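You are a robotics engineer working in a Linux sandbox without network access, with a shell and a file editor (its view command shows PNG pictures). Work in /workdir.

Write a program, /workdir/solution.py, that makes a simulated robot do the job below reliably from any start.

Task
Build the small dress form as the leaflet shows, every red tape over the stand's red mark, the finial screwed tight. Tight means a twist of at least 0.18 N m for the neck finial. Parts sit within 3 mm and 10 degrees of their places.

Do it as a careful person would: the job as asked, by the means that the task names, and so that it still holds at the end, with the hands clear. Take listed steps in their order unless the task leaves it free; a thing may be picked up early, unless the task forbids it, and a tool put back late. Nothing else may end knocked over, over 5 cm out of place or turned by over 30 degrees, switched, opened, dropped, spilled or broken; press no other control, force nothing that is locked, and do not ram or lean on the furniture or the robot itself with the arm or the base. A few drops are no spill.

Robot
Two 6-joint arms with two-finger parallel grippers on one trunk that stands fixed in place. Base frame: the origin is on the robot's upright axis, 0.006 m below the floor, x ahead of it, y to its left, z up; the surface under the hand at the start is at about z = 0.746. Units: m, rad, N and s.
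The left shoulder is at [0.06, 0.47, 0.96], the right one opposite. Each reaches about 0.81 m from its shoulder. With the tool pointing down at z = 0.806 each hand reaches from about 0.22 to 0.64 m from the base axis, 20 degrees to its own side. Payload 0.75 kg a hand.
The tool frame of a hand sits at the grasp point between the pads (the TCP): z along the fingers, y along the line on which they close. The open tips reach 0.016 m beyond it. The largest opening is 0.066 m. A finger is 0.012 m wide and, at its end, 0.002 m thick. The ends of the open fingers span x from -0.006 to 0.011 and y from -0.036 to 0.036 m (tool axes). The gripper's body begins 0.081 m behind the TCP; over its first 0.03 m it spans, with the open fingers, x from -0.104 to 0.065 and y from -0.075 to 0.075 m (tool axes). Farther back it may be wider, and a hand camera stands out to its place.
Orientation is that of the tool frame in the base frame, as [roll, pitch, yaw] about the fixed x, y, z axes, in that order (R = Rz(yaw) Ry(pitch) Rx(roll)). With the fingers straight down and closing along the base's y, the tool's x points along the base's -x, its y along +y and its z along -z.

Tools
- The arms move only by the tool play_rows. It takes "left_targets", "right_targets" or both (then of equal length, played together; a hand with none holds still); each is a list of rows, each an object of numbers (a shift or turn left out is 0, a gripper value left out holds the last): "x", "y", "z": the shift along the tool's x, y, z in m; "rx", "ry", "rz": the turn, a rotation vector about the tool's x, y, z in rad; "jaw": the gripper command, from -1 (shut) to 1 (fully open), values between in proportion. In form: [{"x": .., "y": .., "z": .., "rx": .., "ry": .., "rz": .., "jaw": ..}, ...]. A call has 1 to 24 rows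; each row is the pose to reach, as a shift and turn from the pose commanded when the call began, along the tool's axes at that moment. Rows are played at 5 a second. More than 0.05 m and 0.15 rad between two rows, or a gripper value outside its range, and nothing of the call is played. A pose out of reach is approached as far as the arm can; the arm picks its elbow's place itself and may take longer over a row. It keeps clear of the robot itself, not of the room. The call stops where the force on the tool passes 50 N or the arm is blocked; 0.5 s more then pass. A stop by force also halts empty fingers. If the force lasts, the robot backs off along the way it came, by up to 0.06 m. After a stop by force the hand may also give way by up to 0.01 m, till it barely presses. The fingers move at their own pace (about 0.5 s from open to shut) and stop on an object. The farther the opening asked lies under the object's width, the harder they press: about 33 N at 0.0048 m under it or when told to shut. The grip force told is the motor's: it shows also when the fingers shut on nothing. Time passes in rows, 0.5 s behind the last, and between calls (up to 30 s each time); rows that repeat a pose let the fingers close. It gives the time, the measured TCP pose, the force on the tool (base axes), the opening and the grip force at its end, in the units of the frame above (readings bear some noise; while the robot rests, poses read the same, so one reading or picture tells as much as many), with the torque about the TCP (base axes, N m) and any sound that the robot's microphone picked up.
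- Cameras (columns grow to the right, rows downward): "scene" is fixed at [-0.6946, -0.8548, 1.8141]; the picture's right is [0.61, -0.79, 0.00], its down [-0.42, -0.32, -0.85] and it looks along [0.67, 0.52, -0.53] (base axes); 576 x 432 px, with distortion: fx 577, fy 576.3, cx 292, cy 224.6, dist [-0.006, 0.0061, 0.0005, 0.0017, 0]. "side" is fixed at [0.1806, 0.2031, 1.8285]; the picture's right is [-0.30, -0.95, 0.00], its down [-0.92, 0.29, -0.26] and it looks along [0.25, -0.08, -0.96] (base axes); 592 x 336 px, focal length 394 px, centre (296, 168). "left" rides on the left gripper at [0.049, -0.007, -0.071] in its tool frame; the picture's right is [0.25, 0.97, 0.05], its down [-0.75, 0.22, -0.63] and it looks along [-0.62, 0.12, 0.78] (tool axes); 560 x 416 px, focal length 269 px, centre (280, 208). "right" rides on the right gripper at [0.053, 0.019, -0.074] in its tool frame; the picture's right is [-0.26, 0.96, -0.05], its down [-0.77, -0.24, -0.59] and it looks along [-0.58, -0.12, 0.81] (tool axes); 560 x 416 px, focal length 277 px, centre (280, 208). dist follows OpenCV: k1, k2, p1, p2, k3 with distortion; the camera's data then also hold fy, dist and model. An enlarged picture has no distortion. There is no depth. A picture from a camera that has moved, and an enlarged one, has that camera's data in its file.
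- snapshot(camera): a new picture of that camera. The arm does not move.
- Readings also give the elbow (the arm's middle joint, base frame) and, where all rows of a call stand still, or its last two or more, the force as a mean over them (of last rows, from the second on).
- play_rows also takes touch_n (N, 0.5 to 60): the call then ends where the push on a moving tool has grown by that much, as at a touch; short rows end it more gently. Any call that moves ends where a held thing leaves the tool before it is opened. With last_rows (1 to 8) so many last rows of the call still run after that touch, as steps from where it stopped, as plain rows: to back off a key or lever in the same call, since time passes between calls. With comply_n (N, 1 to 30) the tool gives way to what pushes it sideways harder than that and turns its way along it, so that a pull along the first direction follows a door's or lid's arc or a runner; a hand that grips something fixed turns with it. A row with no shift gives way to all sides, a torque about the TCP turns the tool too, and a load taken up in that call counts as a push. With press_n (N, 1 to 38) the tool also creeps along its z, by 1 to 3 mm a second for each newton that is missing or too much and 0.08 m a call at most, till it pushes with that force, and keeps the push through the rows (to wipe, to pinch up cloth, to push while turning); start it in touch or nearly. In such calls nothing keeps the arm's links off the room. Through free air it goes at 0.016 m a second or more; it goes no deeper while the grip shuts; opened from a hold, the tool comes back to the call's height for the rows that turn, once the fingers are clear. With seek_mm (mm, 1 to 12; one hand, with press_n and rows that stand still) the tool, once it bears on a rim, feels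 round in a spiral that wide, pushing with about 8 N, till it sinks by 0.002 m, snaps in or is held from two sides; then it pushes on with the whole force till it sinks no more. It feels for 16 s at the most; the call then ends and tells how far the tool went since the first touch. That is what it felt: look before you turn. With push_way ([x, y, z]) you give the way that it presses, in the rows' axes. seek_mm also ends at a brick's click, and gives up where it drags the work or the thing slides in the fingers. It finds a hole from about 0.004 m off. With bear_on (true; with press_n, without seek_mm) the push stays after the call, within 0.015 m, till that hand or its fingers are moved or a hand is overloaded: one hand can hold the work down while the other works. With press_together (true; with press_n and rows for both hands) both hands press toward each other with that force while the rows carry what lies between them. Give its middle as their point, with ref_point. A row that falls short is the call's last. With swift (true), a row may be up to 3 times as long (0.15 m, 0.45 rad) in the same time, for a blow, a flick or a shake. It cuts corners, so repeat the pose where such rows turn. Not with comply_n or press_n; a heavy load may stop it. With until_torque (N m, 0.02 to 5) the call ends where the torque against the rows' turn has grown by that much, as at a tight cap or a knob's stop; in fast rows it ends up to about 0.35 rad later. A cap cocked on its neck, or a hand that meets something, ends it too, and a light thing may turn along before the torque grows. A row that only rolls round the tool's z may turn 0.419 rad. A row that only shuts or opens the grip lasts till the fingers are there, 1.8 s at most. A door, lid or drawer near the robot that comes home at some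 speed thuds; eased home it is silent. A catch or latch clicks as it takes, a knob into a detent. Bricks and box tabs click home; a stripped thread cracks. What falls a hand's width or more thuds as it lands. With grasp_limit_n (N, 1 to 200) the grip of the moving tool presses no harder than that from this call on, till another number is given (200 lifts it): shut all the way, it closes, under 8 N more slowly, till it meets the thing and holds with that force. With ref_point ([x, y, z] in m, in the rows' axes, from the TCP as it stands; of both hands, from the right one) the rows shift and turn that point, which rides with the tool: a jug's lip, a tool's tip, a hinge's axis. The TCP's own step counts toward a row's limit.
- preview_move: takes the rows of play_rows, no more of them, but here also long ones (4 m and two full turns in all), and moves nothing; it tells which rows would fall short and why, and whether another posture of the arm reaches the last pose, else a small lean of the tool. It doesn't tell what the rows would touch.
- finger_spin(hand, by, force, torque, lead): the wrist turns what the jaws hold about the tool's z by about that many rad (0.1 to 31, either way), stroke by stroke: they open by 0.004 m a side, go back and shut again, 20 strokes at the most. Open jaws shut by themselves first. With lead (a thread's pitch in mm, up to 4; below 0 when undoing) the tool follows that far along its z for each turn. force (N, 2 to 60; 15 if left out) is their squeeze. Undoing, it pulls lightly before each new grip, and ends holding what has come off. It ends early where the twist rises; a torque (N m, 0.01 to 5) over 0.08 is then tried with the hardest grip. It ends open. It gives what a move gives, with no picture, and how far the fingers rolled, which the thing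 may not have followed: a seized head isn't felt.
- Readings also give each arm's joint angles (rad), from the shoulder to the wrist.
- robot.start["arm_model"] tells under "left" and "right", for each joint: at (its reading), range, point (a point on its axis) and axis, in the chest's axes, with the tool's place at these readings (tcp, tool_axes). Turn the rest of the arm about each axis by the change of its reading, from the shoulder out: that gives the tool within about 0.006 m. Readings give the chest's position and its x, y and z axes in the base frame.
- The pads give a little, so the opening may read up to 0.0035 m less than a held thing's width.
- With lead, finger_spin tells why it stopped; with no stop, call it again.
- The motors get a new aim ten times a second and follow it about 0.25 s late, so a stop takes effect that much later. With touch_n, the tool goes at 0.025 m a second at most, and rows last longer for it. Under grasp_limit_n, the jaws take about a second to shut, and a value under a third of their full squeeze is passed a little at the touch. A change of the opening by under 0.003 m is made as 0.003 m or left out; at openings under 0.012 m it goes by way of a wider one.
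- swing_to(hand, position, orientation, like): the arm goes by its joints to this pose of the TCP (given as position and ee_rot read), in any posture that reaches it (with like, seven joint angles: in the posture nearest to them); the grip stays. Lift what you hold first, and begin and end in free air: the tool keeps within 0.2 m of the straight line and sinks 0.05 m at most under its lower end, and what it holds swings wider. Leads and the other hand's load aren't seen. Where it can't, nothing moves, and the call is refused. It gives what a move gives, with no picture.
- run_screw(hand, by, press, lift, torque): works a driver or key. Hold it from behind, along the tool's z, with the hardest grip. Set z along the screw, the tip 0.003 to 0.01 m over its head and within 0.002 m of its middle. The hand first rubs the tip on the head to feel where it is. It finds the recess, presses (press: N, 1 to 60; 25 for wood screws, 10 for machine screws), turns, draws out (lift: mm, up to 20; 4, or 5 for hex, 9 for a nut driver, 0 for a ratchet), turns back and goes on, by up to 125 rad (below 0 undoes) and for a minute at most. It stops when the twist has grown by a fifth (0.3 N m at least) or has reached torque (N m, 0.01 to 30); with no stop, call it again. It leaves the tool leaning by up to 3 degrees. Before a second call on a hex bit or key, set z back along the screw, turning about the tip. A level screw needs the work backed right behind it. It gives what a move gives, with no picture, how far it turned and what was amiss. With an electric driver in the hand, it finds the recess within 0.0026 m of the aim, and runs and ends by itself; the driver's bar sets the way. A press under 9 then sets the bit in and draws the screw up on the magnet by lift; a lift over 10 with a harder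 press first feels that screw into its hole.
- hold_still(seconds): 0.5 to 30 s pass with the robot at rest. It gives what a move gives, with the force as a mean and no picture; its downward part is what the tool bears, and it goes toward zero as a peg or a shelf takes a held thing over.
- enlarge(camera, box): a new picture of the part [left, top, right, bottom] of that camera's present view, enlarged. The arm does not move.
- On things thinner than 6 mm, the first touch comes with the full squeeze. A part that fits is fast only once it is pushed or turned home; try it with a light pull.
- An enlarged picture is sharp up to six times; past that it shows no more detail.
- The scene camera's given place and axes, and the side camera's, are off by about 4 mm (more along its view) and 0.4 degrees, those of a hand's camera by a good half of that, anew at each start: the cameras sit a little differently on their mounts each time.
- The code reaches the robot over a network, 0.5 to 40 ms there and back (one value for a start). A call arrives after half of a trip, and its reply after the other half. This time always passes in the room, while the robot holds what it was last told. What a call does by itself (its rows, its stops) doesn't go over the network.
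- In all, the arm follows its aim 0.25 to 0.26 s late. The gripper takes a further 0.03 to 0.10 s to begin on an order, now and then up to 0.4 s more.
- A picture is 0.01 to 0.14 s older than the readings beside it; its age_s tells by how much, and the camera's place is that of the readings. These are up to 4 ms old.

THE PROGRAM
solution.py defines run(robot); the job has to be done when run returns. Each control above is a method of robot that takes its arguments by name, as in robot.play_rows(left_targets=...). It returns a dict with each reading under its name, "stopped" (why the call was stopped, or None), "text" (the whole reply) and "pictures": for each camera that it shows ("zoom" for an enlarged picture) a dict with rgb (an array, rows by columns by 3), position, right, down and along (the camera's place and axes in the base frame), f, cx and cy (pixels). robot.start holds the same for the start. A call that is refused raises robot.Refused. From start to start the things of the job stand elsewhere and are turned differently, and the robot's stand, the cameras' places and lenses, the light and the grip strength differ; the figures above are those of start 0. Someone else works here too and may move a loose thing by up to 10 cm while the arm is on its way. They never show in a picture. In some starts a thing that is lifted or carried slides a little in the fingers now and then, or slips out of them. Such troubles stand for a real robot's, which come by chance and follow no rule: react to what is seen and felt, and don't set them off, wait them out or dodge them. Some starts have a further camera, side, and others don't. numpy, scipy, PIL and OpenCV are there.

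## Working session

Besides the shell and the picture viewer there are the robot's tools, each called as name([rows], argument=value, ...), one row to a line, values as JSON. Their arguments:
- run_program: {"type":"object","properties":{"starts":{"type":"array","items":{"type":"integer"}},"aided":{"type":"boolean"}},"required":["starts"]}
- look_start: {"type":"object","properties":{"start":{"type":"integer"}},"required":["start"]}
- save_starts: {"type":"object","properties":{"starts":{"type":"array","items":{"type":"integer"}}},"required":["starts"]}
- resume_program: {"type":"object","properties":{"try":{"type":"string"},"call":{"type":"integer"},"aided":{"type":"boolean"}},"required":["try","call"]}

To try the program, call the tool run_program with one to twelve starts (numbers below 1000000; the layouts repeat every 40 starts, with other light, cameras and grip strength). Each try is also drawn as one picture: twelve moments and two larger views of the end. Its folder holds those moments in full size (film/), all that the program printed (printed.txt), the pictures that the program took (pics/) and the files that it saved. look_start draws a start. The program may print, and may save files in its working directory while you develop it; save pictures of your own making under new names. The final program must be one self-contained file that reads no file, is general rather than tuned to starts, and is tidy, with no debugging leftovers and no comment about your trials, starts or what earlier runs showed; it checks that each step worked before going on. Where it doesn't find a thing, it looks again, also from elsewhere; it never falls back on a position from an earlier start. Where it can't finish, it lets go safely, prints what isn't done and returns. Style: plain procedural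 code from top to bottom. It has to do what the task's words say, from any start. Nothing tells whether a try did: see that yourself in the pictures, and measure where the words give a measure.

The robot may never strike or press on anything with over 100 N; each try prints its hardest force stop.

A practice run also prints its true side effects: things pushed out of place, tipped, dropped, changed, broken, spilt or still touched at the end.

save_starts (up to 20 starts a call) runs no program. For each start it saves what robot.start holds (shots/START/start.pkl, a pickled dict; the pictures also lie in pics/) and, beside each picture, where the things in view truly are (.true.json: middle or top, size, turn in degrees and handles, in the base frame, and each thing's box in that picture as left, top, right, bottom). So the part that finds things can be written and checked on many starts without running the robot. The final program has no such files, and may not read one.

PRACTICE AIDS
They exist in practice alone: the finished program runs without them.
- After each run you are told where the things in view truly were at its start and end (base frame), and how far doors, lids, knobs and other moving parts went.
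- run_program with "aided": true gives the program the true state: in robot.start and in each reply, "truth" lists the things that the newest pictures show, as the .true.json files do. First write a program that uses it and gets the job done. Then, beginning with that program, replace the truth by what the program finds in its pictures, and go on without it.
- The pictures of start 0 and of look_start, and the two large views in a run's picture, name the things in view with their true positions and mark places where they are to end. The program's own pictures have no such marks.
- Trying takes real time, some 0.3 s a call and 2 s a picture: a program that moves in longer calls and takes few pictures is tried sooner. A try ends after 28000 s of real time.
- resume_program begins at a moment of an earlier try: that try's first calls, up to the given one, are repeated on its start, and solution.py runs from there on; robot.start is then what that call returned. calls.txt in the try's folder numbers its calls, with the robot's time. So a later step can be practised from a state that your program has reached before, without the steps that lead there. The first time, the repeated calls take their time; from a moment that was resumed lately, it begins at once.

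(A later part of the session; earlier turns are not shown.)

```bash
cd /workdir && wc -l src/*.py dev/*.py && cat src/00_head.py src/10_const.py && cut -c1-200 src/15_shapes.py && cat src/20_geom.py src/30_arm.py
```

```text
     7 src/00_head.py
    53 src/10_const.py
    37 src/15_shapes.py
    93 src/20_geom.py
    73 src/30_arm.py
   242 src/40_edges.py
    77 src/45_table.py
    54 src/50_calib.py
   117 src/55_map.py
   122 src/60_move.py
   195 src/65_look.py
   156 src/70_plan.py
   127 src/80_do.py
    19 src/88_job.py
    15 dev/cal.py
    21 dev/cal2.py
    14 dev/common.py
    60 dev/dbg.py
    12 dev/far.py
    12 dev/fing.py
    18 dev/fing2.py
     9 dev/fing3.py
    12 dev/fing4.py
    64 dev/fitshape.py
    16 dev/fr.py
    16 dev/fr2.py
    26 dev/hooks.py
    69 dev/kin0.py
    18 dev/leaf2.py
    41 dev/leaf3.py
    48 dev/leafpose.py
    15 dev/lib.py
    18 dev/map.py
    13 dev/mont.py
    11 dev/noise.py
    29 dev/offline.py
    20 dev/rec.py
    15 dev/sag.py
    23 dev/sag2.py
    15 dev/scan.py
    14 dev/seg.py
    16 dev/shapes0.py
    17 dev/sim.py
     8 dev/st.py
    16 dev/t1.py
     9 dev/t2.py
     4 dev/t3.py
    13 dev/t4.py
    19 dev/t5.py
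    27 dev/t6.py
    16 dev/t7.py
    15 dev/t8.py
   112 dev/t_lib.py
    24 dev/vis0.py
     6 dev/warm.py
    33 dev/wshapes.py
  2351 total
"""Builds the small dress form: column, hip, waist, bust, shoulder and neck go on the stand's rod, then the finial."""
import cv2
import numpy as np
from scipy import ndimage
from scipy.sparse.csgraph import dijkstra
from scipy.spatial.transform import Rotation


UP = np.array([0.0, 0.0, 1.0])

# The arms: shoulder places, link lengths and joint ranges.
HANDS = ("left", "right")
OTHER = {"left": "right", "right": "left"}
SIDE = {"left": 1, "right": -1}
SHOULDER = {hand: np.array([0.06, 0.47 * SIDE[hand], 0.96]) for hand in HANDS}
UPPER_ARM, UPPER_ARM_SLANT = np.hypot(0.3, 0.05955), np.arctan2(0.05955, 0.3)
FOREARM, HAND_LENGTH = 0.3, 0.1997
JOINT_LOW = np.array([-3.054, -1.815, 0.035, -3.054, -1.8326, -3.054])
JOINT_HIGH = np.array([3.054, 1.2217, 3.107, 3.054, 2.199, 3.054])
HOME = np.array([-0.2, -0.6, 1.8, 0.0, 1.7, 0.0])
LEVERS = np.array([0.45, 0.45, 0.35, 0.22, 0.22, 0.18])
# A joint's aim has to lead it by SAG, and by FRICTION more in the way it is to move; the second rows count per m of reach.
SAG = np.array([[0, -0.002, -0.006, 0, 0, 0], [0, -0.059, 0, 0, 0, 0]])
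FRICTION = np.array([[0.0015, 0.008, 0.0045, 0.0008, 0.0025, 0.0015], [0, 0.027, 0, 0, 0, 0]])
FULL_OPENING = 0.066

# The gripper in its tool frame, in mm. A finger is given by sections (z, x from, x to, y from, y to) outward of its pad.
FINGER_SECTIONS = [(17, -4, 11, 0, 3), (-35, -19, 25, 1, 24), (-44, -22, 31, 2, 28), (-53, -20, 26, 2, 28), (-72, -14, 22, 3, 28)]
FINGER = np.array([[(x, y, s[0]) for x in s[1:3] for y in s[3:]] for s in FINGER_SECTIONS]) / 1000

# Balls (x, y, z, radius) that cover a finger, and the rest of the hand.
FINGER_BALLS = np.array([(-2, 1, 14, 2), (9, 1, 14, 2), (-3, 5, 1, 6), (10, 5, 1, 6), (-5, 8, -14, 9), (12, 8, -14, 9), (-7, 12, -30, 12),
                         (13, 12, -30, 12), (-9, 15, -45, 14), (18, 15, -45, 14), (4, 17, -63, 17)]) / 1000
HAND_BALLS = np.array([(4, y, -90, 22) for y in (-61, -37, -12, 12, 37, 61)] + [(55, y, -79, 13) for y in (-15, 0, 15)]
                      + [(x, y, z, 20) for x, z in ((-93, -109), (-73, -118)) for y in (-10, 10)]
                      + [(35, 0, -85, 9), (-48, 0, -120, 14), (-8, 0, -117, 32), (0, 0, -158, 33), (0, 0, -200, 38)]) / 1000
LINK_RADIUS = 0.04
DECK_FRONT, DECK_TOP = 0.175, 0.835

# What is calibrated, in one vector: each arm's joint offsets, camera mount and foot, the table's height, the parts' scale.
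OFFSETS = {"left": slice(0, 6), "right": slice(18, 24)}
MOUNT = {"left": slice(6, 12), "right": slice(24, 30)}
FOOT = {"left": slice(12, 18), "right": slice(30, 36)}
TABLE, SCALE = 36, 37
PRIOR = np.r_[np.zeros(36), 0.746, 1.0]
PRIOR_SPREAD = np.r_[np.tile(np.repeat([0.008, 0.045, 0.003, 0.005, 0.005, 0.004], 3), 2), 0.02, 0.06]

# The map of the room: cells of this size, from this corner on.
CELL = 0.008
MAP_CORNER, MAP_CELLS = np.array([-0.1, -0.9]), (145, 225, 64)
TALLEST_THING = 0.29

# Where the left hand looks from at first (x, y, heading, dip); the right one mirrors it.
SURVEY = [(0.22, 0.40, 0, 95), (0.33, 0.30, 0, 75), (0.33, 0.36, -90, 85), (0.36, 0.17, -150, 100), (0.34, 0.10, -30, 80),
          (0.38, 0.15, 80, 100)]
SURVEY_HEIGHT = 1.10

# The straight way in to a grip, the lift after it, and the height over the rod's tip at which a part arrives.
APPROACH, LIFT, HOVER = 0.07, 0.05, 0.025
NEW_GRIP = 1.0

# The parts' shapes in mm, at scale 1. A row is (z, radius), or (z, half length, depth in front, depth behind).
# A part's x runs along its length; its red tape or mark is on the side of -y. The tip is the upper end of the stand's rod.
SHAPES = {
    "stand": dict(rows=[(0, 60), (6.9, 60), (8, 59.5), (16, 18), (20, 17.5), (20.1, 4), (235.5, 4), (240.5, 2.5), (240.6, 2.9),
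                  (249, 2.9), (250, 2)], square=(5, 6, 7), samples=260, diamond=(58.4, 29.8, 8.1, 44.1, 10, 13.7, 16)),
    "column": dict(rows=[(0, 15.9), (10, 15.9), (15, 10.9), (30, 11), (35, 15.9), (45, 16)], bore=6.2),
    "hip": dict(rows=[(0, 40, 24, 27.9), (7.5, 40.8, 24.4, 28.8), (15, 41, 24.5, 28.9), (22.5, 40.9, 24.5, 29),
                (30, 39.9, 24.3, 28.2), (37.5, 38.1, 23.8, 26.9), (45, 36.1, 23.3, 25.3)], power=2.3, hole=4.4, band=19.9),
    "waist": dict(rows=[(0, 36.1, 23.3, 25.4), (5.9, 33.6, 22.4, 23.4), (11.7, 30.8, 21.4, 21.1), (17.6, 28.4, 20.3, 19.3),
                  (23.4, 27.6, 20.1, 18.6), (29.3, 27.9, 20.3, 18.7), (35.1, 28.6, 20.8, 18.9), (41, 29.9, 22.1, 19.5)],
                  power=2.3, hole=4.4, band=23),
    "bust": dict(rows=[(0, 29.9, 22.1, 19.5), (5.4, 31.4, 24.9, 20.3), (10.9, 32.9, 26.5, 21.1), (16.3, 34.3, 29, 21.8),
                 (21.7, 35, 28.8, 22.4), (27.1, 35.3, 27.4, 22.8), (32.6, 35.8, 25.5, 22.9), (38, 37.1, 23.9, 23)], power=2.3,
                 hole=4.4, band=17.8),
    "shoulder": dict(rows=[(0, 37, 23.9, 22.9), (6, 39, 21.9, 22.3), (12, 40, 20.2, 21.5), (16, 39.7, 19.1, 20.7),
                     (19, 39, 18.3, 19.9), (22, 37.9, 17.6, 19), (25, 34, 16.7, 17.8), (29, 24.8, 15.3, 16),
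                     (33, 14.9, 13.7, 13.8)], power=2.3, hole=4.4),
    "neck": dict(rows=[(0, 15, 13.7, 13.8), (3, 13.7, 13.3, 13.3), (7, 13, 12.9, 12.9), (13, 12.6, 12.6, 12.5),
                 (19, 12.5, 12.5, 12.5)], power=2.3, hole=4.4, band=3.9),
    "finial": dict(rows=[(0, 12.4), (15, 12.4), (16, 11.9), (19, 4.8), (23.9, 7), (28, 3)]),
    "tip": dict(rows=[(0, 4), (14.4, 4), (19.4, 2.5), (19.5, 2.9), (28.4, 2.9), (30, 1.9)], square=(0, 1, 2)),
}
ORDER = ("column", "hip", "waist", "bust", "shoulder", "neck", "finial")
THINGS = ("stand",) + ORDER
ROUND = ("column", "finial")
SEAT = dict(zip(ORDER, 0.02 + np.cumsum([0] + [SHAPES[name]["rows"][-1][0] / 1000 for name in ORDER])))
GRIP_HEIGHT = dict(column=0.0225, hip=0.024, waist=0.026, bust=0.022, shoulder=0.016, neck=0.012, finial=0.01)
GRIP_DIPS = np.radians([28, 34, 45, 60, 75, 90, 110, 125, 139])
GRIP_SKEWS = np.radians([0, -9, 9, -18, 18, -27, 27, -36, 36])
# In how many ways round a thing has nearly the same outline, and how many turns of 15 degrees a search has to try.
LOOK_ALIKES = dict(stand=48, column=1, hip=2, waist=2, bust=2, shoulder=2, neck=4, finial=1)
SEARCH_TURNS = dict(stand=1, column=1, hip=24, waist=24, bust=24, shoulder=24, neck=6, finial=1)
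OUTLINE, CREASE, RIM, HOLE, BAND, TAPE, DIAMOND = range(7)
BAND_PROUD, TAPE_PROUD = 0.0002, 0.0006
LOOSE_FIT = (0.02, 0.02, 0.02, 0.06, 0.06, 0.3)
CLOSE_FIT = (0.003, 0.003, 0.003, 0.05, 0.05, 0.1)

# ---------------------------------------------------------------- poses

def rot(vector):
    return cv2.Rodrigues(np.asarray(vector, float))[0]


def rotvec(R):
    return Rotation.from_matrix(R).as_rotvec()


def rot_in_plane(angle, i, j):
    R = np.zeros(np.shape(angle) + (3, 3))
    R[..., i, i] = R[..., j, j] = np.cos(angle)
    R[..., j, i], R[..., i, j], R[..., 3 - i - j, 3 - i - j] = np.sin(angle), -np.sin(angle), 1
    return R


def rot_y(angle):
    return rot_in_plane(angle, 2, 0)


def rot_z(angle):
    return rot_in_plane(angle, 0, 1)


def pointing(heading, dip, roll=0.0):
    """Axes of a tool that points along a heading and dips below the level; unrolled, its fingers close level."""
    return rot_z(heading) @ rot_y(np.pi / 2 + dip) @ rot_z(roll)


def pose(R, p):
    T = np.zeros(np.broadcast_shapes(np.shape(R)[:-2], np.shape(p)[:-1]) + (4, 4))
    T[..., :3, :3], T[..., :3, 3], T[..., 3, 3] = R, p, 1
    return T


def inverse(T):
    return pose(T[:3, :3].T, -T[:3, :3].T @ T[:3, 3])


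def carry(T, points):
    return np.asarray(points) @ T[:3, :3].T + T[:3, 3]


def shifted(T, shift):
    return pose(T[..., :3, :3], T[..., :3, 3] + shift)


def raised(T, height):
    return shifted(T, UP * height)


def backed(T, distance):
    return shifted(T, -T[..., :3, 2] * np.asarray(distance)[..., None])


def nudged(T, twist):
    """T shifted by twist[:3] and turned about its own origin by twist[3:]."""
    return pose(rot(twist[3:]) @ T[:3, :3], T[:3, 3] + twist[:3])


def twist_between(A, B):
    return np.r_[B[:3, 3] - A[:3, 3], rotvec(B[:3, :3] @ A[:3, :3].T)]


def spun(T, angle):
    return pose(T[..., :3, :3] @ rot_z(angle), T[..., :3, 3])


def norm(v):
    return np.linalg.norm(v, axis=-1)


def unit(v):
    return v / np.maximum(norm(v), 1e-12)[..., None]


def wrap(a):
    return (a + np.pi) % (2 * np.pi) - np.pi


def circle(count):
    return np.arange(count) * 2 * np.pi / count


def yaw_of(T):
    return np.arctan2(T[..., 1, 0], T[..., 0, 0])


def cross_matrix(v):
    return np.array([[0, -v[2], v[1]], [v[2], 0, -v[0]], [-v[1], v[0], 0]])


# ---------------------------------------------------------------- the arms' geometry

def links(hand, q):
    """For joint angles of any leading shape: the tool's pose, the elbow, the wrist and the forearm's axes."""
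    way = -SIDE[hand]
    waist = rot_z(way * q[..., 0])
    elbow = SHOULDER[hand] + (waist @ rot_y(q[..., 1] + UPPER_ARM_SLANT))[..., 2] * UPPER_ARM
    forearm = waist @ rot_y(q[..., 1] + q[..., 2]) @ rot_z(way * q[..., 3])
    wrist = elbow + forearm[..., 2] * FOREARM
    R = forearm @ rot_y(q[..., 4]) @ rot_z(way * q[..., 5])
    return pose(R, wrist + R[..., 2] * HAND_LENGTH), elbow, wrist, forearm


def forward(hand, q):
    return links(hand, q)[0]


def jacobian(hand, q, point):
    T, elbow, wrist, forearm = links(hand, q)
    way = -SIDE[hand]
    level = rot_z(way * q[0])[:, 1]
    axes = np.array([way * UP, level, level, way * forearm[:, 2], forearm[:, 1], way * T[:3, 2]])
    return np.c_[np.cross(axes, point - np.array([SHOULDER[hand]] * 2 + [elbow] + [wrist] * 3)), axes].T


def backward(hand, T):
    """Joint angles for tool poses of any leading shape; out of reach, the arm is stretched."""
    way, R = -SIDE[hand], T[..., :3, :3]
    w = T[..., :3, 3] - R[..., 2] * HAND_LENGTH - SHOULDER[hand]
    heading = np.arctan2(w[..., 1], w[..., 0])
    bend = np.arccos(np.clip((norm(w) ** 2 - UPPER_ARM ** 2 - FOREARM ** 2) / (2 * UPPER_ARM * FOREARM), -1, 1))
    lean = np.arctan2(norm(w[..., :2]), w[..., 2]) - np.arctan2(FOREARM * np.sin(bend), UPPER_ARM + FOREARM * np.cos(bend))
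    W = rot_y(-lean - bend) @ rot_z(-heading) @ R
    return np.stack([way * heading, lean - UPPER_ARM_SLANT, bend + UPPER_ARM_SLANT, way * np.arctan2(W[..., 1, 2], W[..., 0, 2]),
                     np.arccos(np.clip(W[..., 2, 2], -1, 1)), way * np.arctan2(W[..., 2, 1], -W[..., 2, 0])], -1)


def joint_room(q):
    """How far joint angles keep from their ends, from a stretched elbow and from a straight wrist."""
    ends = np.minimum(q - JOINT_LOW, JOINT_HIGH - q).min(-1)
    return np.minimum(ends - 0.05, np.minimum(q[..., 2] - UPPER_ARM_SLANT - 0.25, q[..., 4] - 0.13))


def foot_error(job, hand):
    return nudged(pose(np.eye(3), SHOULDER[hand]), job["model"][FOOT[hand]]) @ pose(np.eye(3), -SHOULDER[hand])


def true_pose(job, hand, q):
    """Where the tool truly is when the joints read q."""
    return foot_error(job, hand) @ forward(hand, q + job["model"][OFFSETS[hand]])


def joints_for(job, hand, T):
    """What the joints read when the tool truly is at T."""
    return backward(hand, inverse(foot_error(job, hand)) @ T) - job["model"][OFFSETS[hand]]


def read_pose(readings, hand):
    return pose(Rotation.from_euler("xyz", readings[hand + "_ee_rot"]).as_matrix(), readings[hand + "_position"])


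def joints(job, hand):
    return backward(hand, read_pose(job["readings"], hand))


def tool_pose(job, hand):
    return true_pose(job, hand, joints(job, hand))


def opening(job, hand):
    return job["readings"][hand + "_opening"]
```

```bash
cd /workdir && cat src/40_edges.py src/45_table.py src/50_calib.py
```

```text
# ---------------------------------------------------------------- fitting a shape to a picture

def build_mesh(shape):
    """Rings of points round the part's axis, and the edges between its facets with both facets' normals."""
    rows = np.array([r + r[1:] * 2 if len(r) == 2 else r for r in shape["rows"]], float) / 1000
    angle = np.arange(72) * np.pi / 36
    c, s = np.cos(angle), np.sin(angle)
    rings = []
    for k, (z, a, front, back) in enumerate(rows):
        n = 200 if k in shape.get("square", ()) else shape.get("power", 2)
        r = (abs(c) ** n + abs(s) ** n) ** (-1 / n)
        rings.append(np.c_[a * r * c, np.where(s < 0, front, back) * r * s, np.full(72, z)])
    V = np.array(rings)
    W = np.roll(V, -1, 1)
    cap = np.tile(UP, (1, 72, 1))
    N = np.concatenate([-cap * (0 not in shape.get("square", ())), unit(np.cross(W[1:] - V[:-1], V[1:] - W[:-1])), cap])
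    pairs = ((V, V[:-1]), (W, V[1:]), (N[:-1], np.roll(N[1:-1], 1, 1)), (N[1:], N[1:-1]))
    edges = [np.concatenate([a.reshape(-1, 3), b.reshape(-1, 3)]) for a, b in pairs]
    return dict(shape, rows=rows, V=V, N=N, edges=edges, height=rows[-1, 0], radius=rows[:, 1].max(),
                marks=surface_marks(shape, V, N))


def on_wall(V, N, z, column):
    """Points and normals of the side wall at heights z, in the given columns of the mesh."""
    levels = V[:, 0, 2]
    k = np.clip(np.searchsorted(levels, z) - 1, 0, len(levels) - 2)
    t = ((z - levels[k]) / (levels[k + 1] - levels[k]))[:, None]
    return V[k, column] * (1 - t) + V[k + 1, column] * t, unit(N[k + 1, column] + N[k + 1, column - 1])


def along_polygon(corners, steps):
    corners = np.array(corners, float)
    side = np.roll(corners, -1, 0) - corners
    t = np.linspace(0.2, 0.8, steps)[None, :, None]
    return (corners[:, None] + t * side[:, None]).reshape(-1, 3), np.repeat(unit(side), steps, 0)


def surface_marks(shape, V, N):
    """Lines drawn on a part, as rows of: point, direction, two normals that must face the camera, kind."""
    marks = []
    top, columns = V[-1, 0, 2], np.arange(0, 72, 2)

    def add(points, directions, first, second, kind):
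        first, second = np.broadcast_to(first, points.shape), np.broadcast_to(second, points.shape)
        marks.append(np.c_[points, unit(directions), first, second, np.full(len(points), kind)])

    for level, z, way in ((-1, top, 1), (0, 0.0, -1)):
        if "hole" in shape:
            ring, h = V[level], shape["hole"] / 1000
            add(ring[columns], way * (ring[columns + 1] - ring[columns - 1]), way * UP, N[level - way, columns], RIM)
            add(*along_polygon([(h, h, z), (-h, h, z), (-h, -h, z), (h, -h, z)][::way], 6), way * UP, way * UP, HOLE)
        if "bore" in shape:
            out = unit(V[0, ::3] * [1, 1, 0])
            add(out * shape["bore"] / 1000 + z * UP, way * np.cross(UP, out), way * UP, way * UP, HOLE)
    if "band" in shape:
        points, normals = on_wall(V, N, np.full(36, shape["band"] / 1000), columns)
        sideways = unit(np.cross(UP, normals))
        add(points + BAND_PROUD * normals, sideways, normals, unit(np.cross(sideways, V[-1, columns] - points)), BAND)
    if "hole" in shape:
        points, normals = on_wall(V, N, np.linspace(0.1, 0.92, 12) * top, np.full(12, 54))
        add(points + TAPE_PROUD * normals, np.cross(normals, [1, 0, 0]), normals, N[-2, 54], TAPE)
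    if "diamond" in shape:
        far, near, half, mid, z0, z1, z2 = np.array(shape["diamond"]) / 1000
        add(*along_polygon([(0, -far, z0), (half, -mid, z1), (0, -near, z2), (-half, -mid, z1)], 6), UP, UP, DIAMOND)
    elif "square" in shape:
        for corner in (9, 27, 45, 63):
            add(np.linspace(V[0, corner], V[1, corner], 16), np.tile(UP, (16, 1)), N[1, corner - 5], N[1, corner + 4], CREASE)
            add(V[1, np.arange(corner - 16, corner, 2)], np.tile(V[1, corner] - V[1, corner - 18], (8, 1)), *N[1:3, corner - 9], CREASE)
    return np.concatenate(marks) if marks else np.zeros((0, 13))


MESH = {name: build_mesh(shape) for name, shape in SHAPES.items()}


def project(view, points):
    """Pixels and depths of points given in the base frame."""
    local = (np.asarray(points) - view["T"][:3, 3]) @ view["T"][:3, :3]
    return local[..., :2] / np.maximum(local[..., 2:], 0.005) * view["f"] + view["c"], local[..., 2]


def inside(view, uv, border=0):
    h, w = view["rgb"].shape[:2]
    return (uv[..., 0] >= border) & (uv[..., 1] >= border) & (uv[..., 0] <= w - 1 - border) & (uv[..., 1] <= h - 1 - border)


def lookup(image, uv):
    h, w = image.shape[:2]
    return image[np.clip(np.rint(uv[..., 1]), 0, h - 1).astype(int), np.clip(np.rint(uv[..., 0]), 0, w - 1).astype(int)]


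def fill_hull(mask, uv):
    if len(uv) > 2:
        cv2.fillConvexPoly(mask, cv2.convexHull((np.clip(uv, -2e4, 2e4) * 8).astype(np.int32)), 1, shift=3)


def silhouette(view, name, T, scale):
    uv, depth = project(view, carry(T, MESH[name]["V"] * scale))
    mask = np.zeros(view["rgb"].shape[:2], np.uint8)
    for k in range(len(uv) - 1):
        fill_hull(mask, uv[k:k + 2][depth[k:k + 2] > 0.005])
    return mask


def expected_edges(view, name, T, scale):
    """Points of the part where the picture should show an edge or a line, with their normals in the picture."""
    mesh = MESH[name]
    eye = carry(inverse(T), view["T"][:3, 3]) / scale
    A, B, first, second = mesh["edges"]
    d1, d2 = ((eye - A) * first).sum(1), ((eye - A) * second).sum(1)
    k = np.flatnonzero(d1 * d2 < 0)
    length = np.r_[0, np.cumsum(norm(unit(A[k] - eye) - unit(B[k] - eye)))]
    where = np.interp(np.linspace(0.002, 0.998, mesh.get("samples", 110)) * length[-1], length, np.arange(len(length)))
    k = k[where.astype(int)]
    points = A[k] + (where % 1)[:, None] * (B[k] - A[k])
    normals = first[k] * abs(d2[k, None]) + second[k] * abs(d1[k, None])
    marks = mesh["marks"]
    ray = unit(eye - marks[:, :3])
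    facing = np.minimum((ray * marks[:, 6:9]).sum(1), (ray * marks[:, 9:12]).sum(1)) > 0.22
    kinds = np.r_[np.full(len(points), OUTLINE), marks[facing, 12]].astype(int)
    points = np.r_[points, marks[facing, :3]]
    normals = np.r_[normals, np.cross(marks[facing, 3:6], ray[facing])]
    normals = unit((normals @ T[:3, :3].T @ view["T"][:3, :3])[:, :2])
    uv, depth = project(view, carry(T, points * scale))
    outer = (kinds != OUTLINE) | (lookup(silhouette(view, name, T, scale), uv + 2 * normals) == 0) | ~inside(view, uv, 3)
    return [a[outer & (depth > 0.015)] for a in (points, uv, normals, kinds)]


def visible(view, uv):
    return inside(view, uv, 3) & ~lookup(view["hidden"], uv)


def find_edges(view, uv, normals, kinds, reach):
    """For each expected edge: how far along its normal the picture shows it, and how clearly."""
    pitch = max(0.5, reach / 14)
    t = np.arange(-20, 21) * pitch
    profile = 0
    for side in (-1.2, 0, 1.2):
        at = (uv + side * normals[:, ::-1] * [1, -1])[:, None] + t[None, :, None] * normals[:, None]
        profile = profile + cv2.remap(view["rgb"], at.astype(np.float32), None, cv2.INTER_LINEAR, borderMode=cv2.BORDER_REPLICATE) / 3
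    blur = max(1.0, 0.9 / pitch)
    level = ndimage.gaussian_filter1d(profile, 3 * blur, axis=1) + 25
    slope = ndimage.gaussian_filter1d(profile, blur, axis=1, order=1) * 3 * blur
    rise = slope / level
    brighter, redder, bluer = rise.mean(2), rise[..., 0] - rise[..., 1], rise[..., 2] - rise[..., 1]
    wide = max(blur, view["px_per_mm"] * 0.6 / pitch)
    dip = (ndimage.gaussian_filter1d(profile, wide, axis=1, order=2) / level).mean(2) * 2 * wide ** 2
    wide = max(blur, view["px_per_mm"] * 1.5 / pitch)
    red = (profile[..., 0] - profile[..., 1]) / (profile[..., 0] + profile[..., 1] + 30)
    streak = -ndimage.gaussian_filter1d(red, wide, axis=1, order=2, mode="nearest") * 2 * wide ** 2 * (wide < 7)
    outline = np.sqrt((0.3 * brighter) ** 2 + np.minimum(redder, 0.3 * redder) ** 2 * 4 + (0.5 * bluer) ** 2)
    strength = np.choose(kinds[:, None], [outline, 0.5 * abs(brighter), bluer - redder, 0.5 * brighter, dip, streak, -0.5 * redder])
    peak = (strength >= np.roll(strength, 1, 1)) & (strength >= np.roll(strength, -1, 1)) & (abs(t) <= reach)
    merit = np.sqrt(np.clip(strength, 0, 0.5)) * np.exp(-0.7 * (t / reach) ** 2) * peak
    rows, best = np.arange(len(uv)), np.clip(merit.argmax(1), 3, len(t) - 4)
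    clear = np.where(merit[rows, best] > 0, strength[rows, best], 0)
    sharp = np.where(np.isin(kinds, (BAND, TAPE))[:, None], strength, norm(slope))
    best = best + np.stack([sharp[rows, best + d] for d in (-1, 0, 1)]).argmax(0) - 1
    a, b, c = (sharp[rows, best + d] for d in (-1, 0, 1))
    offset = t[best] + pitch * np.clip(0.5 * (a - c) / np.minimum(a - 2 * b + c, -1e-9), -1, 1)
    return offset, np.clip((clear - 0.04) / 0.08, 0, 1)


def edge_jacobian(view, T, points, normals):
    """Pixels that each edge moves along its normal for a twist of the part."""
    R = view["T"][:3, :3]
    local = (points - view["T"][:3, 3]) @ R
    pull = np.c_[normals, -(normals * local[:, :2]).sum(1) / local[:, 2]] * (view["f"] / local[:, 2:]) @ R.T
    return np.c_[pull, np.cross(points - T[:3, 3], pull)]


def fit_shape(view, name, start, scale, spread, reach_mm):
    """Moves the part from `start` till its edges lie on the picture's. spread: how far it may go, as a twist."""
    T = start
    middle = carry(T, UP * min(MESH[name]["height"] / 2, 0.025))
    view["px_per_mm"] = view["f"] / max(project(view, middle)[1], 0.03) / 1000
    fine = max(0.5, 0.12 * view["px_per_mm"])
    reach = max(reach_mm * view["px_per_mm"], 5 * fine)
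    prior = np.diag(1 / np.array(spread, float) ** 2)
    reaches = [reach * 0.6 ** k for k in range(12) if reach * 0.6 ** k > 5 * fine]
    for reach in reaches[:1] + reaches + [5 * fine] * 2:
        edges = expected_edges(view, name, T, scale)
        shown = visible(view, edges[1])
        if shown.sum() < 15:
            return None
        points, uv, normals, kinds = (a[shown] for a in edges)
        offset, clear = find_edges(view, uv, normals, kinds, reach)
        target, sigma = (uv * normals).sum(1) + offset, max(reach / 4, fine)
        for softness in (3, 1.5, 1):
            placed = carry(T, points * scale)
            miss = target - (project(view, placed)[0] * normals).sum(1)
            J = edge_jacobian(view, T, placed, normals)
            weight = clear / (1 + (miss / (sigma * softness)) ** 2) ** 2 / (2 * sigma) ** 2
            info = J.T @ (J * weight[:, None])
            T = nudged(T, np.linalg.solve(info + prior, J.T @ (weight * miss) - prior @ twist_between(start, T)))
    match = clear * np.exp(-0.5 * (miss / (1.8 * fine)) ** 2)
    by_kind = {k: match[kinds == k].mean() for k in set(kinds) if (kinds == k).sum() >= 4}
    return dict(name=name, T=T, info=info, score=match[kinds != TAPE].mean(), by_kind=by_kind, share=shown.mean(), scale=scale,
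                edges=(points, normals, target, kinds, match))


def edge_responses(view, shrink, border):
    """For eight directions: how clearly the shrunk picture shows an edge across that direction."""
    small = cv2.resize(view["rgb"], None, fx=1 / shrink, fy=1 / shrink, interpolation=cv2.INTER_AREA)
    light = np.log(cv2.GaussianBlur(small, (0, 0), 0.6) + 25) @ np.float32([[0.12, 1, 0], [0.12, -1, -0.5], [0.12, 0, 0.5]])
    slope = cv2.Sobel(light, cv2.CV_32F, 1, 0) + 1j * cv2.Sobel(light, cv2.CV_32F, 0, 1)
    doubled = (slope ** 2).sum(2)
    clear = np.clip((np.sqrt(abs(doubled)) - 0.06) / 0.2, 0, 1)
    hidden = cv2.resize(view["hidden"].astype(np.uint8), small.shape[1::-1]) > 0
    maps = []
    for k in range(8):
        match = (clear * np.cos(np.angle(doubled) / 2 - k * np.pi / 8) ** 8).astype(np.float32)
        match = 0.3 * match + 0.7 * cv2.dilate(match, cv2.getStructuringElement(cv2.MORPH_CROSS, (3, 3)))
        maps.append(np.pad(np.where(hidden, 0.35, match), border, constant_values=0.35))
    return np.array(maps, np.float32)


def search_shapes(view, guesses, scale, radius, zooms=(1.0,)):
    """Slides each guess (name, pose) over the picture by up to `radius`. Gives (score, name, pose), the best first."""
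    eye, distance = view["T"][:3, 3], project(view, guesses[0][1][:3, 3])[1]
    cell = max(0.0009, min(MESH[name]["radius"] for name, _ in guesses) / 30)
    shrink = max(1.0, cell * view["f"] / distance)
    reach = int(radius * view["f"] / distance / shrink) + 1
    maps = edge_responses(view, shrink, 2 * reach + 1)
    windows = np.lib.stride_tricks.sliding_window_view(maps, (2 * reach + 1,) * 2, axis=(1, 2))
    results = []
    for name, T in guesses:
        _, uv, normals, kinds = expected_edges(view, name, T, scale)
        uv, normals = uv[kinds != TAPE], normals[kinds != TAPE]
        way = np.rint(np.arctan2(normals[:, 1], normals[:, 0]) * 8 / np.pi).astype(int) % 8
        middle = carry(T, UP * min(MESH[name]["height"] / 2, 0.02))
        centre, depth = project(view, middle)
        best = (0, name, T)
        for zoom in zooms if len(uv) > 15 else ():
            at = np.rint((centre + (uv - centre) * zoom + 0.5) / shrink - 0.5).astype(int) + reach + 1
            at = np.clip(at, 0, np.array(windows.shape[2:0:-1]) - 1)
            _, score, _, where = cv2.minMaxLoc(windows[way, at[:, 1], at[:, 0]].mean(0))
            if score > best[0]:
                ray = np.r_[(centre + (np.array(where) - reach) * shrink - view["c"]) / view["f"], 1]
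                best = (score, name, shifted(T, eye + view["T"][:3, :3] @ ray * depth / zoom - middle))
        results.append(best)
    return sorted(results, key=lambda r: -r[0])

# ---------------------------------------------------------------- telling things from the table

def finger_mask(view, tool, opening):
    mask = np.zeros(view["rgb"].shape[:2], np.uint8)
    for side in (-1, 1):
        uv, depth = project(view, carry(tool, (FINGER + [0, opening / 2, 0]) * [1, side, 1]))
        for k in range(len(FINGER) - 1):
            fill_hull(mask, uv[k:k + 2].reshape(-1, 2))
    return cv2.distanceTransform(1 - mask, cv2.DIST_L2, 3) < 0.03 * view["f"]


def on_level(view, uv, z):
    """Where the rays through these pixels meet the height z; far off for rays that don't."""
    ray = np.concatenate([(uv - view["c"]) / view["f"], np.ones(uv.shape[:-1] + (1,))], -1) @ view["T"][:3, :3].T
    return view["T"][:3, 3] + ray * (z - view["T"][2, 3]) / np.minimum(ray[..., 2:], -1e-3)


def pixel_grid(view):
    return np.indices(view["rgb"].shape[:2])[::-1].transpose(1, 2, 0)


def tint(view):
    """Redness and blueness against green, which shadows leave nearly as they are."""
    light = np.log(cv2.GaussianBlur(view["rgb"], (0, 0), 1.0) + 8)
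    return light[..., ::2] - light[..., 1:2]


def common_tints(tints):
    count = np.histogram2d(*tints.T, 120, [(-1.2, 1.2)] * 2)[0]
    count = ndimage.gaussian_filter(count, 1.2)
    peaks = np.argwhere((count == ndimage.maximum_filter(count, 5)) & (count > 0.15 * count.max()))
    return sorted(((peaks + 0.5) * 0.02 - 1.2).tolist(), key=lambda t: t[0] + 0.3 * t[1])


def table_tint(views, table_z):
    """The greenest of the colours that are common in the work space."""
    tints = []
    for view in views:
        at = on_level(view, pixel_grid(view), table_z)
        near = (norm((at[..., :2] - [0.4, 0]) / [0.2, 0.38]) < 1) & ~view["hidden"] & (view["rgb"][..., 1] > 55)
        tints.append(tint(view)[near])
    return np.array(common_tints(np.concatenate(tints))[0])


def like_tint(view, colour):
    """Mask of the pixels that show a bare top of about this tint."""
    tints, green = tint(view), cv2.GaussianBlur(view["rgb"][..., 1], (0, 0), 1.0)
    usable = ~view["hidden"] & (view["rgb"][..., 0] < 245)
    for width in (0.09, 0.06):
        near = (norm(tints - colour) < width) & usable & (green > 55)
        if near.sum() < 1500:
            return np.zeros(green.shape, bool)
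        colour = np.median(tints[near], 0)
    shade = green / np.median(green[near])
    mask = (norm((tints - colour) / [0.07, 0.1]) < 1) & (shade > 0.35) & (shade < 1.6) & usable
    labels, _ = ndimage.label(ndimage.binary_opening(mask))
    return (labels > 0) & (np.bincount(labels.ravel())[labels] > 400)


def blobs(view, colour, table_z):
    """Patches of a part's size that stand out from the bare table, or that are redder than what is round them."""
    spokes = rot_z(circle(24))[:, :2, 0]
    found = []
    for ground in (view["bare"], cv2.GaussianBlur(tint(view)[..., 0], (0, 0), 1.5) < colour[0] + 0.19):
        depth = cv2.distanceTransform(np.pad(~ground & ~view["hidden"], 1).astype(np.uint8), cv2.DIST_L2, 5)[1:-1, 1:-1]
        smooth = cv2.GaussianBlur(depth, (0, 0), 3)
        peaks = np.argwhere((smooth == ndimage.maximum_filter(smooth, 7)) & (depth > 4))[:, ::-1]
        for uv in peaks[np.argsort(-lookup(depth, peaks))]:
            place = on_level(view, uv, table_z + 0.016)
            pixel, size = project(view, place)[1] / view["f"], lookup(depth, uv)
            ring = uv + spokes * (1.45 * size + 3)
            free = lookup(ground, ring)
            if 0.008 < size * pixel < 0.08 and pixel < 0.0022 and free.mean() > 0.4 and all(norm(uv - b["uv"]) > 1.3 * b["size"] for b in found):
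                shade = np.median(lookup(view["rgb"], uv + spokes * size * 0.55)[:, 1]) / np.median(lookup(view["rgb"], ring[free])[:, 1] + 1)
                found.append(dict(uv=uv, size=size, place=place, radius=size * pixel, shade=shade))
    return found

# ---------------------------------------------------------------- calibrating the arms on what they see

def camera_pose(job, hand, q):
    """Where the hand's camera truly is when the joints read q."""
    return true_pose(job, hand, q) @ nudged(job["mount"][hand], job["model"][MOUNT[hand]])


def sighting_from(view, fit):
    """A fit as a pose in the camera's frame, for a part of scale 1, with the matrix that weighs its errors."""
    local = inverse(view["T"]) @ fit["T"]
    turn = np.kron(np.eye(2), view["T"][:3, :3])
    doubt = np.linalg.inv(turn.T @ fit["info"] @ turn + np.diag([1e2] * 3 + [1.0] * 3))
    doubt[:3, :3] += np.eye(3) * (0.0001 + 0.0004 * norm(local[:3, 3])) ** 2 + np.outer(local[:3, 3], local[:3, 3]) * 0.006 ** 2
    doubt[3:, 3:] += np.eye(3) * 0.01 ** 2 + np.outer(local[:3, 2], local[:3, 2])
    return dict(hand=view["hand"], q=view["q"], name=fit["name"], local=pose(local[:3, :3], local[:3, 3] / fit["scale"]),
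                weigh=np.linalg.inv(np.linalg.cholesky(doubt)), score=fit["score"], misfit=0.0)


def sighted_pose(job, sighting):
    local = sighting["local"]
    return camera_pose(job, sighting["hand"], sighting["q"]) @ pose(local[:3, :3], local[:3, 3] * job["model"][SCALE])


def calibrate(job):
    """Adjusts the model till all sightings of a part that stayed put agree on one upright place on the table."""
    sightings = job["sightings"]
    spots = sorted({s["spot"] for s in sightings})
    places = np.array([np.median([sighted_pose(job, s)[:2, 3] for s in sightings if s["spot"] == spot], 0) for spot in spots])
    size = len(PRIOR) + places.size
    for lenience in (3, 3) if job["calibrated"] else (200, 100, 50, 25, 12, 6, 4, 3, 3):
        info = np.diag(np.r_[1 / PRIOR_SPREAD ** 2, np.ones(places.size)])
        pull = np.r_[(PRIOR - job["model"]) / PRIOR_SPREAD ** 2, np.zeros(places.size)]
        for s in sightings:
            hand, k = s["hand"], spots.index(s["spot"])
            q = s["q"] + job["model"][OFFSETS[hand]]
            camera, T, tool = camera_pose(job, hand, s["q"]), sighted_pose(job, s), forward(hand, q)[:3, :3]
            lever = T[:3, 3] - camera[:3, 3]
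            J = np.zeros((6, size))
            J[:, OFFSETS[hand]] = jacobian(hand, q, T[:3, 3])
            J[:, MOUNT[hand]] = np.block([[tool, -cross_matrix(lever) @ tool], [0 * tool, tool]])
            J[:, FOOT[hand]] = np.block([[np.eye(3), -cross_matrix(T[:3, 3] - SHOULDER[hand])], [0 * tool, np.eye(3)]])
            J[:3, SCALE] = lever / job["model"][SCALE]
            J[[0, 1, 2], [len(PRIOR) + 2 * k, len(PRIOR) + 2 * k + 1, TABLE]] = -1
            weigh = s["weigh"] @ np.kron(np.eye(2), camera[:3, :3].T)
            miss = weigh @ np.r_[T[:3, 3] - np.r_[places[k], job["model"][TABLE]], np.cross(UP, T[:3, 2])]
            s["misfit"], J = norm(miss), weigh @ J
            trust = 1 / (1 + (s["misfit"] / lenience) ** 2) ** 1.5
            info += trust * J.T @ J
            pull -= trust * J.T @ miss
        step = np.linalg.solve(info, pull)
        job["model"] = job["model"] + step[:len(PRIOR)]
        places = places + step[len(PRIOR):].reshape(places.shape)
    job["doubt"] = np.linalg.inv(info)[:len(PRIOR), :len(PRIOR)]
```

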